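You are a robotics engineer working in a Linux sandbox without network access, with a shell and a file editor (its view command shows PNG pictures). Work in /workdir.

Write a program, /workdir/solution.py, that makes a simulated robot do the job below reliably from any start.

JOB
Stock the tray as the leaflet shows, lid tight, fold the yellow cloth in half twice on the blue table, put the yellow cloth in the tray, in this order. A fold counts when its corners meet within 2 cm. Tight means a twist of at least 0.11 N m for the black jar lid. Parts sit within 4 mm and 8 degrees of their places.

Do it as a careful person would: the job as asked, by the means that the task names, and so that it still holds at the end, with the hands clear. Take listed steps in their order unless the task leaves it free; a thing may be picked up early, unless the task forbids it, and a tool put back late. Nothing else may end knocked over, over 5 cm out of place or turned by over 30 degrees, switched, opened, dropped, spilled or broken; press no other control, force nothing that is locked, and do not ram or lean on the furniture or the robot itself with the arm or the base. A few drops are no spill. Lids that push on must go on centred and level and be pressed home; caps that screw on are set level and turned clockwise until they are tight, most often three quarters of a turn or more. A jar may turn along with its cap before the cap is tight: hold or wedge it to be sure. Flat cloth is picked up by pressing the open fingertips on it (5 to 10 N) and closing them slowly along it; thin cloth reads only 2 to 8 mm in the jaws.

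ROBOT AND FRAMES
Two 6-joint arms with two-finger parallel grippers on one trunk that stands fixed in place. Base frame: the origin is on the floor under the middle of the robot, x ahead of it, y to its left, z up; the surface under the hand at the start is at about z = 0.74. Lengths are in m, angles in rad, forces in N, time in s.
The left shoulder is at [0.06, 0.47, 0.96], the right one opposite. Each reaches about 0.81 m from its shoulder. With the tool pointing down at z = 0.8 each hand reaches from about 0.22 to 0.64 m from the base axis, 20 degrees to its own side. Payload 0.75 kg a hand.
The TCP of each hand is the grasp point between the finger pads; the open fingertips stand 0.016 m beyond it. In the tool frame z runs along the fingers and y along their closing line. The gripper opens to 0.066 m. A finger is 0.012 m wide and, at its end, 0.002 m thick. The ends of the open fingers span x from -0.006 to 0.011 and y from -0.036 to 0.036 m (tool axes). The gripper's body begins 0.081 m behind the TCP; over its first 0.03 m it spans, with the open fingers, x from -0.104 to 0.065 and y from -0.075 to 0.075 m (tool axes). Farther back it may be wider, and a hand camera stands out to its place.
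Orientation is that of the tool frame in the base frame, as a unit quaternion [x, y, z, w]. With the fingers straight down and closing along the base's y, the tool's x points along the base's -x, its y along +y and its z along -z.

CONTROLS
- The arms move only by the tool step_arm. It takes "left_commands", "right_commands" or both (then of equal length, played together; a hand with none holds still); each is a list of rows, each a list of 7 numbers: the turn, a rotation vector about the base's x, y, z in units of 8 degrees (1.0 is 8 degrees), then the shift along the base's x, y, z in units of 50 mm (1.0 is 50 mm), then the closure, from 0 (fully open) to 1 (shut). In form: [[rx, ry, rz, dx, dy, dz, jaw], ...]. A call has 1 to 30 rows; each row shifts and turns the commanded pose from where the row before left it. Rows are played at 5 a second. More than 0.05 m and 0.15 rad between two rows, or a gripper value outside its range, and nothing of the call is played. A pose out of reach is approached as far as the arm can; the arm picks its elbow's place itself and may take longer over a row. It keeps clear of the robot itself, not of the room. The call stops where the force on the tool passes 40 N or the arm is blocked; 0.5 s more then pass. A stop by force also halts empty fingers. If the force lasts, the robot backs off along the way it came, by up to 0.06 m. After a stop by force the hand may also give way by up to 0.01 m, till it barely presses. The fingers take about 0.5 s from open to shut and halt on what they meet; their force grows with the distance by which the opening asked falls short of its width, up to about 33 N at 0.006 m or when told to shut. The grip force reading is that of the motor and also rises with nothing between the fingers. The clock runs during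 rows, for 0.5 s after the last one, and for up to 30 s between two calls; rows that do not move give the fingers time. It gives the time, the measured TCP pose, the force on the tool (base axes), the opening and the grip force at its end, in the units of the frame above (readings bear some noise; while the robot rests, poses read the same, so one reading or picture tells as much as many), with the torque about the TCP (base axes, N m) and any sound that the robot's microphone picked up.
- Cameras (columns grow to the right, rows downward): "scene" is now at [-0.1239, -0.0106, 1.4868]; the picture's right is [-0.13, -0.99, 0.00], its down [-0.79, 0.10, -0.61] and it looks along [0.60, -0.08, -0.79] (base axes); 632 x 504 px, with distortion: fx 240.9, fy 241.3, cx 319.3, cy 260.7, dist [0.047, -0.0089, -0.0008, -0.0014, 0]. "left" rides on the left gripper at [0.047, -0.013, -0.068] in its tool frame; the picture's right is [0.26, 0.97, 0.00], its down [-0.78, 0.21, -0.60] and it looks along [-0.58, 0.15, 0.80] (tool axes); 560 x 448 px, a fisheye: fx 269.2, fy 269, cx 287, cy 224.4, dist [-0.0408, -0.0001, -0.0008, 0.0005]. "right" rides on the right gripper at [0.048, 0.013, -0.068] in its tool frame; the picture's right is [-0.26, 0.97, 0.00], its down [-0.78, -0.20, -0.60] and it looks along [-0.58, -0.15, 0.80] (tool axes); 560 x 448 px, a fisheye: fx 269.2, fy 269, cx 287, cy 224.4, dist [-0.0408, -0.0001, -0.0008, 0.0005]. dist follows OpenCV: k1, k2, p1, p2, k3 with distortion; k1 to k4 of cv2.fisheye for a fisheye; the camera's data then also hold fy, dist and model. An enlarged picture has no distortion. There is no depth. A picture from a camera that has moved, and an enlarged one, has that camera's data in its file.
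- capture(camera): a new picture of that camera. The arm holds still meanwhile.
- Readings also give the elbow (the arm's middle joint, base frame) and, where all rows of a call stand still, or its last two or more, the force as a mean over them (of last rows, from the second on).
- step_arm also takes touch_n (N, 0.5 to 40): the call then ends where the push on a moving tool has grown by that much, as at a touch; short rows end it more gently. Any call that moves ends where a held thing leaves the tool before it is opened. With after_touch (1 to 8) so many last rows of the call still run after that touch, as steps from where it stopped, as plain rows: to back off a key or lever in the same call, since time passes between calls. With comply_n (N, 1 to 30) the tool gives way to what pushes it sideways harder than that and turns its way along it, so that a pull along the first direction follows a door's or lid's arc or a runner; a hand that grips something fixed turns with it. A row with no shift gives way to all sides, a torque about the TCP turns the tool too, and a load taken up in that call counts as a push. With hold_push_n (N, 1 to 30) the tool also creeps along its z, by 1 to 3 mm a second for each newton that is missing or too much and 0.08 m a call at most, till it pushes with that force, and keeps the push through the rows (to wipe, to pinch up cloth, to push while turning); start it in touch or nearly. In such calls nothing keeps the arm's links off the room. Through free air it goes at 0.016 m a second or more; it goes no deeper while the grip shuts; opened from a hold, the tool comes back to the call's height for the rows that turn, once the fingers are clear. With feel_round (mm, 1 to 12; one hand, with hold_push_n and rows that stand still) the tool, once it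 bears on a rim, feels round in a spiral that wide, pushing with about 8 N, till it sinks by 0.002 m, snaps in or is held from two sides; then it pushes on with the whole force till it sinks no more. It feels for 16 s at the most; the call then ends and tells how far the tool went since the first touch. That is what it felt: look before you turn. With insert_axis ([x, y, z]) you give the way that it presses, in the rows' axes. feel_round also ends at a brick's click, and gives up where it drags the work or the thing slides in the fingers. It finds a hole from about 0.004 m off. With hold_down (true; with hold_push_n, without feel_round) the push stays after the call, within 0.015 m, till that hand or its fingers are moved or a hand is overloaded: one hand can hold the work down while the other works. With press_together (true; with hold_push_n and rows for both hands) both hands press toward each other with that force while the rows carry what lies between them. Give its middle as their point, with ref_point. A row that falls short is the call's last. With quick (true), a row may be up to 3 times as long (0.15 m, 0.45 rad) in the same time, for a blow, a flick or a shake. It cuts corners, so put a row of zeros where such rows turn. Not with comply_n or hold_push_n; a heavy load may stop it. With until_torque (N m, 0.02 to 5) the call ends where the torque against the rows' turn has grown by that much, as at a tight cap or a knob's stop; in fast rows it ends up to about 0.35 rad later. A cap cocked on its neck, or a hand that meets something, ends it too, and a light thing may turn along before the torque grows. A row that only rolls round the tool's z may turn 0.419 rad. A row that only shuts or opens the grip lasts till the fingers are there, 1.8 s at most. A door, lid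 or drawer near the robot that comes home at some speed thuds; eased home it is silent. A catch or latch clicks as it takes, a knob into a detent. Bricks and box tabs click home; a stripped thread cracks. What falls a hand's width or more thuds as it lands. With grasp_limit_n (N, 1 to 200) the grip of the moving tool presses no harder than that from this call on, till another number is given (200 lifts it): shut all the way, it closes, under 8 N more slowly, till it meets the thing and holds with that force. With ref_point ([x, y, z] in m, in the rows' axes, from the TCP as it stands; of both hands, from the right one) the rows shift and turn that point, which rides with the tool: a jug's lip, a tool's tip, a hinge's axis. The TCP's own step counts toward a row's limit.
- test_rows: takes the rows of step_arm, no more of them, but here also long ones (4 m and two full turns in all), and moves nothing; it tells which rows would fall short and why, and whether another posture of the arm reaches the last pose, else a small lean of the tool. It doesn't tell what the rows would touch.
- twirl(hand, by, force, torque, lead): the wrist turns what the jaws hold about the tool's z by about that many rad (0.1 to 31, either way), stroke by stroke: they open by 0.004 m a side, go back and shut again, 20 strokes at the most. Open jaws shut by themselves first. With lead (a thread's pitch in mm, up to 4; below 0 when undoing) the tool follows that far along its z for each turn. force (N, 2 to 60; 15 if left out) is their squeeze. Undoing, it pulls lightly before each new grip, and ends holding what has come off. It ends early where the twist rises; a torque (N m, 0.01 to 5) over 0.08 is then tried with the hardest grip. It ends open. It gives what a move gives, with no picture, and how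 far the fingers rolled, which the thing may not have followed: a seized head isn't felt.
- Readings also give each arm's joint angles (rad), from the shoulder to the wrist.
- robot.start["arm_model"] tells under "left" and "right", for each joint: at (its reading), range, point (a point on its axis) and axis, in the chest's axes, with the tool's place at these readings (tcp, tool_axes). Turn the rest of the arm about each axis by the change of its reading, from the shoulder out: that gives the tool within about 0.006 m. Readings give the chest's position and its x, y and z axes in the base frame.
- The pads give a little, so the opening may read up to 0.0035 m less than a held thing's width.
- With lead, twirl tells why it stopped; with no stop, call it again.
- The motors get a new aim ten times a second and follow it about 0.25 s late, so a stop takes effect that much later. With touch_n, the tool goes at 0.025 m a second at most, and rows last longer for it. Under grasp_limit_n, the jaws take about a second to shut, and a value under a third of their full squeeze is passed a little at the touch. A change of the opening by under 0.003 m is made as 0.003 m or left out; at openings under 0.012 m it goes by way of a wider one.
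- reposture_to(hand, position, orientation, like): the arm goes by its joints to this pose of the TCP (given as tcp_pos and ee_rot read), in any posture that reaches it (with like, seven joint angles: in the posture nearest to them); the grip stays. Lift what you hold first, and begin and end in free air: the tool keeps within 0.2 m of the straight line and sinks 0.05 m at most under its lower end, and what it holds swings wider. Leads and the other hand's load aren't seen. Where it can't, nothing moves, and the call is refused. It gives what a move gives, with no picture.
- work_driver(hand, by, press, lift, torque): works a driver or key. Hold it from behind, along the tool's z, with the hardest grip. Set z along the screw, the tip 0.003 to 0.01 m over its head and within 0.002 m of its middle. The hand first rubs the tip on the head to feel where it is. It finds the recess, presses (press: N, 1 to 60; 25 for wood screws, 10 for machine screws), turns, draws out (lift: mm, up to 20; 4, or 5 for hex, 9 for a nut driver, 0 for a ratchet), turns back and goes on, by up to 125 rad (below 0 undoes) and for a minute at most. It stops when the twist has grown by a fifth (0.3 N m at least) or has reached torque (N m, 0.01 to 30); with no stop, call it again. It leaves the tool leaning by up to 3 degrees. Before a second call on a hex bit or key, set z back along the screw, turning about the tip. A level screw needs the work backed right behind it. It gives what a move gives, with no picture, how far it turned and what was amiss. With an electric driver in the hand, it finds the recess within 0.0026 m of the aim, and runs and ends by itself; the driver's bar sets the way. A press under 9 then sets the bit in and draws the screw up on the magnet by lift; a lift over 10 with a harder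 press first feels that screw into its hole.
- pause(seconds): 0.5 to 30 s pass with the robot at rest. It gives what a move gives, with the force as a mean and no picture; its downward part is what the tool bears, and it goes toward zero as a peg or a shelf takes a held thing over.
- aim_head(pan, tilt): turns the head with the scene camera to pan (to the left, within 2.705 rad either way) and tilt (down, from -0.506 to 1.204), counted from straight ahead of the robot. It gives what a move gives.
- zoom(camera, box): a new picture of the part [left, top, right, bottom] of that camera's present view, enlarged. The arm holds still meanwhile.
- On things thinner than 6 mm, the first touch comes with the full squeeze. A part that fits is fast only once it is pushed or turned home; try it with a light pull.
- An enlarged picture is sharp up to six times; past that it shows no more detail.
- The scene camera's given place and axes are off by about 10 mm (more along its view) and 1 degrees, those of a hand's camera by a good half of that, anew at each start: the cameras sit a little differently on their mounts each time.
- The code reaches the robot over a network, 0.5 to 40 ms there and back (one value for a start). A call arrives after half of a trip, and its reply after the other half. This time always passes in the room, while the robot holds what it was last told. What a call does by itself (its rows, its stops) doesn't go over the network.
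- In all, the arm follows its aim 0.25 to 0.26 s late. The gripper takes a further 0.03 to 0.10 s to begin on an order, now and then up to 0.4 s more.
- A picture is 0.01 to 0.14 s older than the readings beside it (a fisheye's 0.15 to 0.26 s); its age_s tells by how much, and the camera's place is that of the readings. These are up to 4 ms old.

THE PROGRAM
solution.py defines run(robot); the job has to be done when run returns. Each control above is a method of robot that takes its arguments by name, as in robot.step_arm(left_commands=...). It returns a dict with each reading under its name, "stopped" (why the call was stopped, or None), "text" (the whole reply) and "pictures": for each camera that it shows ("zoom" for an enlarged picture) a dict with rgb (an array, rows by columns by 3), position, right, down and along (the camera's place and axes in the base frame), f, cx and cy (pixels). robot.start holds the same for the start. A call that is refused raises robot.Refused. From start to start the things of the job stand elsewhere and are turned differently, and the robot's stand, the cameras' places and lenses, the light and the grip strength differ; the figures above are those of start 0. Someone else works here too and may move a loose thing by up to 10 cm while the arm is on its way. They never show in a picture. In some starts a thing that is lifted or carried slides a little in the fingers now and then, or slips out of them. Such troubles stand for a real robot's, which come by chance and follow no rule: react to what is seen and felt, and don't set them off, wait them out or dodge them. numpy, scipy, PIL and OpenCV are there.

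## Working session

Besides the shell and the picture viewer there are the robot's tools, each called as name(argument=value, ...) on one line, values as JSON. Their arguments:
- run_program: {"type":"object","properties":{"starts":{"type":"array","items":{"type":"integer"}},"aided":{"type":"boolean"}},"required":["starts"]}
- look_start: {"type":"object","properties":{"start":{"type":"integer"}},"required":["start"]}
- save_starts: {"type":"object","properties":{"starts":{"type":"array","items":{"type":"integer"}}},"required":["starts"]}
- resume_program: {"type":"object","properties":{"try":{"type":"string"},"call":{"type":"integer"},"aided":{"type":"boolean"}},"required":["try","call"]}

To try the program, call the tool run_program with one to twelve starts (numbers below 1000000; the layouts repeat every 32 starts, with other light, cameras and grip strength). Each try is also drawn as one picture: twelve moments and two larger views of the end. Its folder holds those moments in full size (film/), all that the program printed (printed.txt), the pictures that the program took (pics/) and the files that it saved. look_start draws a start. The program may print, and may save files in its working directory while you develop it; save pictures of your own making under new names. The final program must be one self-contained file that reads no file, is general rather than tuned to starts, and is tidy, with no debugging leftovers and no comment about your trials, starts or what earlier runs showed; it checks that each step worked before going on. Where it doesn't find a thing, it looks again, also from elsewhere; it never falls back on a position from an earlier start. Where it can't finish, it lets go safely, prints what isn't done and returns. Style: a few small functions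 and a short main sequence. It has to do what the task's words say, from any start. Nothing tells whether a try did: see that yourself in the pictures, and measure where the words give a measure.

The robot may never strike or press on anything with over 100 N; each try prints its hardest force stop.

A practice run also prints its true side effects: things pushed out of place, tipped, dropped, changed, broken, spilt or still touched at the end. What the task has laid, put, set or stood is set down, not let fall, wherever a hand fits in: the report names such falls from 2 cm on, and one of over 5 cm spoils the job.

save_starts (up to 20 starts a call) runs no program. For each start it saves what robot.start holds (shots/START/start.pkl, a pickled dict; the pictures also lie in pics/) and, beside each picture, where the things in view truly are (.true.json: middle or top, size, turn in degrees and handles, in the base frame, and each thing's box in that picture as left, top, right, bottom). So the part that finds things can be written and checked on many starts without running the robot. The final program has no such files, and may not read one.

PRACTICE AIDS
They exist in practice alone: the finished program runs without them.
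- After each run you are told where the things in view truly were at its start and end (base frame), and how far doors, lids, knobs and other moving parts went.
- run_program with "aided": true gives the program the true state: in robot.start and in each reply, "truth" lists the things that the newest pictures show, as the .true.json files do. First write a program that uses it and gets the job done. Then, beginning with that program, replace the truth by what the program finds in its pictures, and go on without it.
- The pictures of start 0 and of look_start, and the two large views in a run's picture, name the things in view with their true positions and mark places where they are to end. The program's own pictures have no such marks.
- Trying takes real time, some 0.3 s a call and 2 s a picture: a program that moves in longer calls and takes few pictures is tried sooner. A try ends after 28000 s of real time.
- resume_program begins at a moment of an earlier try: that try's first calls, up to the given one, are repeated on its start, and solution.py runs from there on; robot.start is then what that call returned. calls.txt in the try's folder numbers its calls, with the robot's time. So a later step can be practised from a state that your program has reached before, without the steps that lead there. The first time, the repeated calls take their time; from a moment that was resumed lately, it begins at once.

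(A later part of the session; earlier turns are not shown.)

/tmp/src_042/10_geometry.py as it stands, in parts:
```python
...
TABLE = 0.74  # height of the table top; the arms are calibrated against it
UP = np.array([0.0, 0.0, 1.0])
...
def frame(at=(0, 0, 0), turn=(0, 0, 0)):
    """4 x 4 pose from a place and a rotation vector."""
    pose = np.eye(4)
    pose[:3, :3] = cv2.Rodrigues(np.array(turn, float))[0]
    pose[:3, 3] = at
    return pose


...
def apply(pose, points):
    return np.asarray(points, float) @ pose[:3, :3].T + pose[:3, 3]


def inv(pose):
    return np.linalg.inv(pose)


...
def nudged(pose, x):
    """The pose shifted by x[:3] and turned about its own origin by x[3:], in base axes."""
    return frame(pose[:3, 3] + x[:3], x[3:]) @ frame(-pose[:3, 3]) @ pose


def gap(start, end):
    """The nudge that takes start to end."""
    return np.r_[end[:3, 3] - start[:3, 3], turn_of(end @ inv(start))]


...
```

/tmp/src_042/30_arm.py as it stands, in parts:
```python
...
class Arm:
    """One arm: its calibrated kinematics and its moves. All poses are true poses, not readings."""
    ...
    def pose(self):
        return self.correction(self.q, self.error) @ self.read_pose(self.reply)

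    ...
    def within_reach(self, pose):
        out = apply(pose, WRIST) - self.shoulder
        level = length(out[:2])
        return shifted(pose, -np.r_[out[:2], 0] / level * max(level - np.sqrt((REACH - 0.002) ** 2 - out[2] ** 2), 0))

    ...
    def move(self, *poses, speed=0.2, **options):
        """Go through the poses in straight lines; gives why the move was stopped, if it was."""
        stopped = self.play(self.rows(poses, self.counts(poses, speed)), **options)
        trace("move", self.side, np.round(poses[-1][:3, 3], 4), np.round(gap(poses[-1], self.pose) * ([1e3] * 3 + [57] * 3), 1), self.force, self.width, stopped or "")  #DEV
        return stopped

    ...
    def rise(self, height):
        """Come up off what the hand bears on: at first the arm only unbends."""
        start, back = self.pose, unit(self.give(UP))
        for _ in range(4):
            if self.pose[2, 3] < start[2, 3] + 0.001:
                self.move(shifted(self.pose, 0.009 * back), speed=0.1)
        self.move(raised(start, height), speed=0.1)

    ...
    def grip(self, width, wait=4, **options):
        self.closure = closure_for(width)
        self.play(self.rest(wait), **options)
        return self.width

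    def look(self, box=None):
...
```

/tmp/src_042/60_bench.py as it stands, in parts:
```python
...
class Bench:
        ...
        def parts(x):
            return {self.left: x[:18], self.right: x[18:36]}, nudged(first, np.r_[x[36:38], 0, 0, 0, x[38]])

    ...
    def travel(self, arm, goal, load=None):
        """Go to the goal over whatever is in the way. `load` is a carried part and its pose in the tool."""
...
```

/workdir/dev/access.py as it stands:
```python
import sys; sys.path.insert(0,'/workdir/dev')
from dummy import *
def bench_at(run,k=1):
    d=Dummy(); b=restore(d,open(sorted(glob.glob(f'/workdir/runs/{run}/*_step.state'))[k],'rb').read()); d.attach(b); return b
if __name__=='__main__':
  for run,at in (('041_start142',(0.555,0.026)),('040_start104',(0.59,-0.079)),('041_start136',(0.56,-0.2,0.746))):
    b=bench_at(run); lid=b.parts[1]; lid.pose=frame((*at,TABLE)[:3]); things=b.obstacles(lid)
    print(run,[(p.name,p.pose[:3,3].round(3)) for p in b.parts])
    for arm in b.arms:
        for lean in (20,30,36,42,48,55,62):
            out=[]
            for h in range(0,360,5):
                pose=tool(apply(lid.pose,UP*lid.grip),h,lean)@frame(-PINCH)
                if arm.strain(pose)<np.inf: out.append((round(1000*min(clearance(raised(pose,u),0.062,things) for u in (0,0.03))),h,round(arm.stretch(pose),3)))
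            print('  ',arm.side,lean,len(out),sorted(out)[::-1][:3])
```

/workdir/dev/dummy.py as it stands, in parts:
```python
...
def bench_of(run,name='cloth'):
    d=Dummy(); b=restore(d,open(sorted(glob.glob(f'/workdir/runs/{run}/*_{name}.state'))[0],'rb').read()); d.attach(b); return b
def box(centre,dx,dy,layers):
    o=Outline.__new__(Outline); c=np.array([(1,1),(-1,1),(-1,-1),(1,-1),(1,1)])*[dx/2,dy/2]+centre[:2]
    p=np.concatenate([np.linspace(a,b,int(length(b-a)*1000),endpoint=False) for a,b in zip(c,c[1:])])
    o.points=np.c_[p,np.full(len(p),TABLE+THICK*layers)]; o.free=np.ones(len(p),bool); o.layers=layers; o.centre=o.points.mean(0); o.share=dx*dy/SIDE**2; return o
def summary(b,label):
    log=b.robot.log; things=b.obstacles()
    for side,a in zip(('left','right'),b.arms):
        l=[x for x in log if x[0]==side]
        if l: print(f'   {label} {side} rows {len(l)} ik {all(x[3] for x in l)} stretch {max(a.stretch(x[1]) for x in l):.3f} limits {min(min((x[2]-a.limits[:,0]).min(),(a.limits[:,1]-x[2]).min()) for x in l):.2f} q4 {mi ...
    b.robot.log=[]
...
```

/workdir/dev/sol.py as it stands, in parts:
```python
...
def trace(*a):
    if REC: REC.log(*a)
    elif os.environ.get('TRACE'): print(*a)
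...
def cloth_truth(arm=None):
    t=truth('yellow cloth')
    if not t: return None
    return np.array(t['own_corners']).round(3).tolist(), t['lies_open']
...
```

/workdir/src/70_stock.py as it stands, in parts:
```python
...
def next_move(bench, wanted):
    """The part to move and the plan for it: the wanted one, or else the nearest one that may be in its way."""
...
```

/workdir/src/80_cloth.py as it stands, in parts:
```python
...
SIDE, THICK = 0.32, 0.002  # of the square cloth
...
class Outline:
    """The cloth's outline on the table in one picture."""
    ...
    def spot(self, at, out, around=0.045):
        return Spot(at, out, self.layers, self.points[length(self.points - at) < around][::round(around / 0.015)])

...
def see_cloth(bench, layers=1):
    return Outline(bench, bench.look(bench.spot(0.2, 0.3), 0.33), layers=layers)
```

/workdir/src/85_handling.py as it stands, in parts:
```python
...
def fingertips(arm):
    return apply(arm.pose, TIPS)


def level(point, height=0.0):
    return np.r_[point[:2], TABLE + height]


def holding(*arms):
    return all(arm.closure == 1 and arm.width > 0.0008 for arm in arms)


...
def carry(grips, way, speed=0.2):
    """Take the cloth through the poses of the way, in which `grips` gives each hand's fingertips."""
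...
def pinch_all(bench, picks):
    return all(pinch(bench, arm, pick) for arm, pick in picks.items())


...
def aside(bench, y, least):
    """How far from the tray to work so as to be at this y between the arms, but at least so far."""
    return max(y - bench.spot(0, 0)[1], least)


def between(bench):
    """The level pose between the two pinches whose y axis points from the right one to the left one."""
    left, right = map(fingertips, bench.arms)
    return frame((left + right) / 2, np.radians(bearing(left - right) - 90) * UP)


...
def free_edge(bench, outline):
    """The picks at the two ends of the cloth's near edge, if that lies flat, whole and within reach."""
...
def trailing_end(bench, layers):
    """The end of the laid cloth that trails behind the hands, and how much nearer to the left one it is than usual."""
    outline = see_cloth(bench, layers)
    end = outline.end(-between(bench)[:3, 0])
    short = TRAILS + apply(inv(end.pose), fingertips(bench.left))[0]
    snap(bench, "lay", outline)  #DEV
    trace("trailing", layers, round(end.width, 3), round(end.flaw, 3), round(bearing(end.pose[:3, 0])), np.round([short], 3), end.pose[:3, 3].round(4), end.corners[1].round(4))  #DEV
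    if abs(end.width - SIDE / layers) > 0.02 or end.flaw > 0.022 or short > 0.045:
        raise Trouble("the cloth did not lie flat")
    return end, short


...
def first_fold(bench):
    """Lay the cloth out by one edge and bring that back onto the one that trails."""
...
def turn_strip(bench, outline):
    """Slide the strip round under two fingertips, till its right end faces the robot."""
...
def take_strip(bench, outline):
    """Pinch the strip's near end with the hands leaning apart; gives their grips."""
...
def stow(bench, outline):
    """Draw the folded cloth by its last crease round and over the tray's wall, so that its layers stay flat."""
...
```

```bash
cd /workdir; python3 - <<'E'
p='src/85_handling.py'; s=open(p).read()
a='''    outline = see_cloth(bench, layers)
    end = outline.end(-between(bench)[:3, 0])
'''
assert a in s
s=s.replace(a,'''    near = level(apply(between(bench), (-0.19, 0, 0)))
    outline = Outline(bench, bench.look(near, 0.1 + 0.1 / layers), near, 0.25, layers)
    end = outline.end(-between(bench)[:3, 0])
''')
open(p,'w').write(s)
E
cat > exp/hang.py <<'E'
VARIANT={'limit':1000}
_lay=lay
def hang(bench,grips,y,drop,end,name):
    top=[(0.07,drop+0.05),(-0.03,drop+0.03)]
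    base=top+[(-0.03,drop-0.05),(0.1,drop-0.09),(end,0.11)]
    deep=top+[(-0.03,0.12),(0.06,0.1),(end-0.06,0.1),(end,0.11)]
    low=top+[(-0.03,0.12),(0.02,0.045),(end-0.08,0.04),(end,0.11)]
    path,dy,yaw={'base':(base,0,0),'deep':(deep,0,0),'low':(low,0,0),'diag':(deep,-0.05,0),'yawl':(deep,0,16),'yawr':(deep,0,-16)}[name]
    fade=lambda x:np.clip((end-x)/(end+0.03)*(1.0 if dy else 4),0,1)
    y0=apply(inv(bench.desk),bench.spot(0,y))[1]
    start,way=between(bench),[bench.desk@frame((x,y0+dy*fade(x),z),np.radians(yaw*fade(x))*UP) for x,z in path]
    start[2,3]=max(start[2,3]+0.1,TABLE+0.14)
    carry(grips,[nudged(start,part*gap(start,way[0])) for part in np.linspace(0,1,5)]+way[1:2])
    carry(grips,way[2:],0.12)
    near=level(apply(between(bench),(-0.19,0,0))); bench.look(near,0.15)
    trace('hung',name,cloth_truth(),[(a.side,fingertips(a).round(3),a.width) for a in bench.arms])
def lay(bench,grips,y,drop,end,tilt=0):
    if not VARIANT.pop('two',0): return _lay(bench,grips,y,drop,end,tilt)
    names=['base','deep','low','diag','yawl','yawr']; np.random.default_rng(VARIANT['k']).shuffle(names)
    for name in names: hang(bench,grips,y,drop,end,name)
_second=second_fold
def second_fold(bench,grips):
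    VARIANT['two']=1; return _second(bench,grips)
_run=run
def run(robot):
    VARIANT['k']=int(abs(robot.start['right_tcp_pos'][0])*1e4+abs(robot.start['left_tcp_pos'][1])*1e4+abs(robot.start['left_ft_force'][0])*10); _run(robot)
E
cat > exp/full.py <<'E'
VARIANT={'limit':1000}
E
python3 build.py exp/hang.py && cat > dev/smoke.py <<'E'
from dummy import *
def fake_pinch(bench,arm,pick,most=1):
    if pick.cost==np.inf: print('   NO PICK',arm.side); return False
    bench.travel(arm,arm.within_reach(pick.pose@frame((0,0,-0.09)))); arm.move(pick.pose); arm.grip(0); arm.rise(0.008); return True
sol.pinch=fake_pinch; sol.snap=lambda *a:None; sol.Arm.look=lambda *a:None; sol.cloth_truth=lambda *a:None; sol.VARIANT['k']=1
for run in ('039_start67','039_start69','039_start87','039_start82'):
    b=bench_of(run); b.heap=b.heap[:0]; print(run,b.desk[:3,3],b.spot(0,0)); b.look=lambda *a:type('V',(),{'rgb':0})
    def see(bench,layers=1):
        if layers==4: return box(see.last+(0.08,0),0.16,0.16,4)
        return box(see.last+(0.08,0),0.16,SIDE*2/layers,layers)
    def outl(bench,view,near,r,layers):
        h=between(b)[:3,3]; see.last=h[:2]-(0.238,0); return box(h-(0.138,0,0),0.2,SIDE/layers,layers)
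    sol.see_cloth=see; sol.Outline=outl
    flat=box(b.spot(0.22,0.22),SIDE,SIDE,1); sol.spread=lambda bench:pinch_all(bench,free_edge(bench,flat))
    o=sol.first_fold(b); summary(b,'fold1')
    turn_strip(b,o); summary(b,'turn')
    o=sol.second_fold(b,take_strip(b,box(b.spot(0.185,aside(b,0.085,0.2)),SIDE,0.16,2))); summary(b,'fold2')
    stow(b,o); summary(b,'stow')
E
python3 dev/smoke.py
```

```text
039_start67 [0.25 0.   0.74] [ 0.25   -0.1483  0.74  ]
   fold1 left rows 102 ik True stretch 0.506 limits 0.38 q4 0.55 clear 0.015 at [0.346 0.207 0.761]
   fold1 right rows 103 ik True stretch 0.566 limits 0.33 q4 0.75 clear 0.015 at [ 0.357 -0.085  0.768]
   turn left rows 76 ik True stretch 0.579 limits 0.17 q4 0.91 clear 0.044 at [0.555 0.108 0.772]
   turn right rows 84 ik True stretch 0.589 limits 0.07 q4 0.99 clear 0.046 at [0.313 0.09  0.771]
   fold2 left rows 316 ik True stretch 0.580 limits -0.04 q4 0.37 clear 0.019 at [0.294 0.051 0.793]
   fold2 right rows 314 ik True stretch 0.578 limits 0.00 q4 0.30 clear 0.019 at [ 0.294 -0.089  0.793]
   stow left rows 2 ik True stretch 0.385 limits 0.55 q4 1.52 clear 0.260 at [0.297 0.458 1.05 ]
   stow right rows 104 ik True stretch 0.594 limits -0.01 q4 0.41 clear -0.001 at [ 0.402 -0.332  0.756]
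039_start69 [0.25 0.   0.74] [ 0.25   -0.0465  0.74  ]
   fold1 left rows 102 ik True stretch 0.465 limits 0.43 q4 0.33 clear 0.015 at [0.341 0.302 0.761]
   fold1 right rows 102 ik True stretch 0.593 limits 0.01 q4 0.86 clear 0.015 at [0.341 0.007 0.762]
   turn left rows 72 ik True stretch 0.575 limits 0.19 q4 0.75 clear 0.045 at [0.56  0.155 0.785]
   turn right rows 86 ik True stretch 0.585 limits 0.12 q4 0.62 clear 0.031 at [0.31  0.151 0.764]
   fold2 left rows 329 ik True stretch 0.561 limits 0.06 q4 0.20 clear 0.019 at [0.295 0.141 0.793]
   fold2 right rows 317 ik True stretch 0.583 limits -0.11 q4 0.47 clear 0.018 at [0.293 0.001 0.793]
   stow left rows 2 ik True stretch 0.385 limits 0.57 q4 1.51 clear 0.264 at [0.295 0.456 1.053]
   stow right rows 109 ik True stretch 0.590 limits 0.01 q4 0.56 clear 0.004 at [ 0.411 -0.227  0.767]
039_start87 [0.3  0.   0.74] [ 0.3    -0.1018  0.74  ]
   fold1 left rows 103 ik True stretch 0.514 limits 0.37 q4 0.45 clear 0.014 at [0.341 0.247 0.761]
   fold1 right rows 102 ik True stretch 0.593 limits -0.00 q4 0.80 clear 0.015 at [ 0.341 -0.048  0.762]
   turn left rows 76 ik True stretch 0.578 limits 0.13 q4 0.80 clear 0.037 at [0.594 0.151 0.786]
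   turn right rows 84 ik True stretch 0.589 limits 0.06 q4 0.81 clear 0.044 at [ 0.395 -0.011  0.769]
   fold2 left rows 322 ik True stretch 0.580 limits 0.12 q4 0.39 clear 0.024 at [0.341 0.164 0.752]
   fold2 right rows 323 ik True stretch 0.583 limits 0.11 q4 0.40 clear 0.026 at [ 0.346 -0.052  0.757]
   stow left rows 2 ik True stretch 0.385 limits 0.56 q4 1.52 clear 0.260 at [0.295 0.456 1.049]
   stow right rows 109 ik True stretch 0.594 limits -0.02 q4 0.56 clear 0.005 at [ 0.468 -0.281  0.768]
039_start82 [0.25 0.   0.74] [ 0.25  -0.195  0.74 ]
   fold1 left rows 102 ik True stretch 0.505 limits 0.41 q4 0.53 clear 0.015 at [0.345 0.207 0.761]
   fold1 right rows 103 ik True stretch 0.566 limits 0.31 q4 0.76 clear 0.014 at [ 0.344 -0.086  0.761]
   turn left rows 76 ik True stretch 0.579 limits 0.17 q4 0.88 clear 0.064 at [0.557 0.089 0.772]
   turn right rows 83 ik True stretch 0.589 limits 0.06 q4 1.00 clear 0.047 at [0.313 0.09  0.771]
   fold2 left rows 315 ik True stretch 0.580 limits -0.05 q4 0.34 clear 0.019 at [0.294 0.051 0.793]
   fold2 right rows 310 ik True stretch 0.579 limits 0.03 q4 0.30 clear 0.019 at [ 0.294 -0.089  0.793]
   stow left rows 2 ik True stretch 0.385 limits 0.57 q4 1.49 clear 0.259 at [0.297 0.458 1.049]
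   stow right rows 107 ik True stretch 0.594 limits -0.03 q4 0.38 clear -0.001 at [ 0.41  -0.379  0.756]
```

```bash
cd /workdir; python3 - <<'E'
p='exp/hang.py'; s=open(p).read()
s=s.replace("(deep,0,16)","(deep,0,13)").replace("(deep,0,-16)","(deep,0,-13)")
s=s.replace("    for name in names: hang(bench,grips,y,drop,end,name)\n","""    for name in names:
        try: hang(bench,grips,y,drop,end,name)
        except Trouble as t:
            trace('hang trouble',name,t)
            if not holding(*grips): raise
            if name==names[-1]: hang(bench,grips,y,drop,end,'base')
""")
open(p,'w').write(s)
E
python3 build.py exp/hang.py && python3 dev/smoke.py | grep fold2; python3 - <<'E'
import sys; sys.path.insert(0,'/workdir/dev')
from access import *
import time
b=bench_at('041_start128',0); part=b.parts[0]; print(part.misses if hasattr(part,'misses') else None)
b=bench_at('041_start128',1); w=b.loose[0]; t=time.time(); print(w.name,[ (x if not hasattr(x,'shape') else x[:3,3]) for x in next_move(b,w)[2:]],time.time()-t)
p,arm,hand,stop=next_move(b,w); w.misses=[hand,hand]; print(next_move(b,w)[2][:3,:3]-hand[:3,:3])
E
```

```text
   fold2 left rows 316 ik True stretch 0.580 limits 0.03 q4 0.37 clear 0.019 at [0.294 0.051 0.793]
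   fold2 right rows 314 ik True stretch 0.578 limits 0.08 q4 0.30 clear 0.019 at [ 0.294 -0.089  0.793]
   fold2 left rows 329 ik True stretch 0.561 limits 0.14 q4 0.20 clear 0.019 at [0.295 0.141 0.793]
   fold2 right rows 317 ik True stretch 0.583 limits -0.04 q4 0.47 clear 0.018 at [0.293 0.001 0.793]
   fold2 left rows 322 ik True stretch 0.582 limits 0.14 q4 0.38 clear 0.024 at [0.341 0.164 0.752]
   fold2 right rows 322 ik True stretch 0.583 limits 0.14 q4 0.40 clear 0.026 at [ 0.346 -0.052  0.757]
   fold2 left rows 315 ik True stretch 0.580 limits 0.02 q4 0.34 clear 0.019 at [0.294 0.051 0.793]
   fold2 right rows 310 ik True stretch 0.578 limits 0.11 q4 0.30 clear 0.019 at [ 0.294 -0.089  0.793]
[]
lid [array([0.5003, 0.0071, 0.758 ]), None] 0.15462398529052734
[[-0.2016  0.7071  0.2582]
 [ 0.6645  0.2929 -0.2418]
 [-0.158   0.      0.0737]]
```

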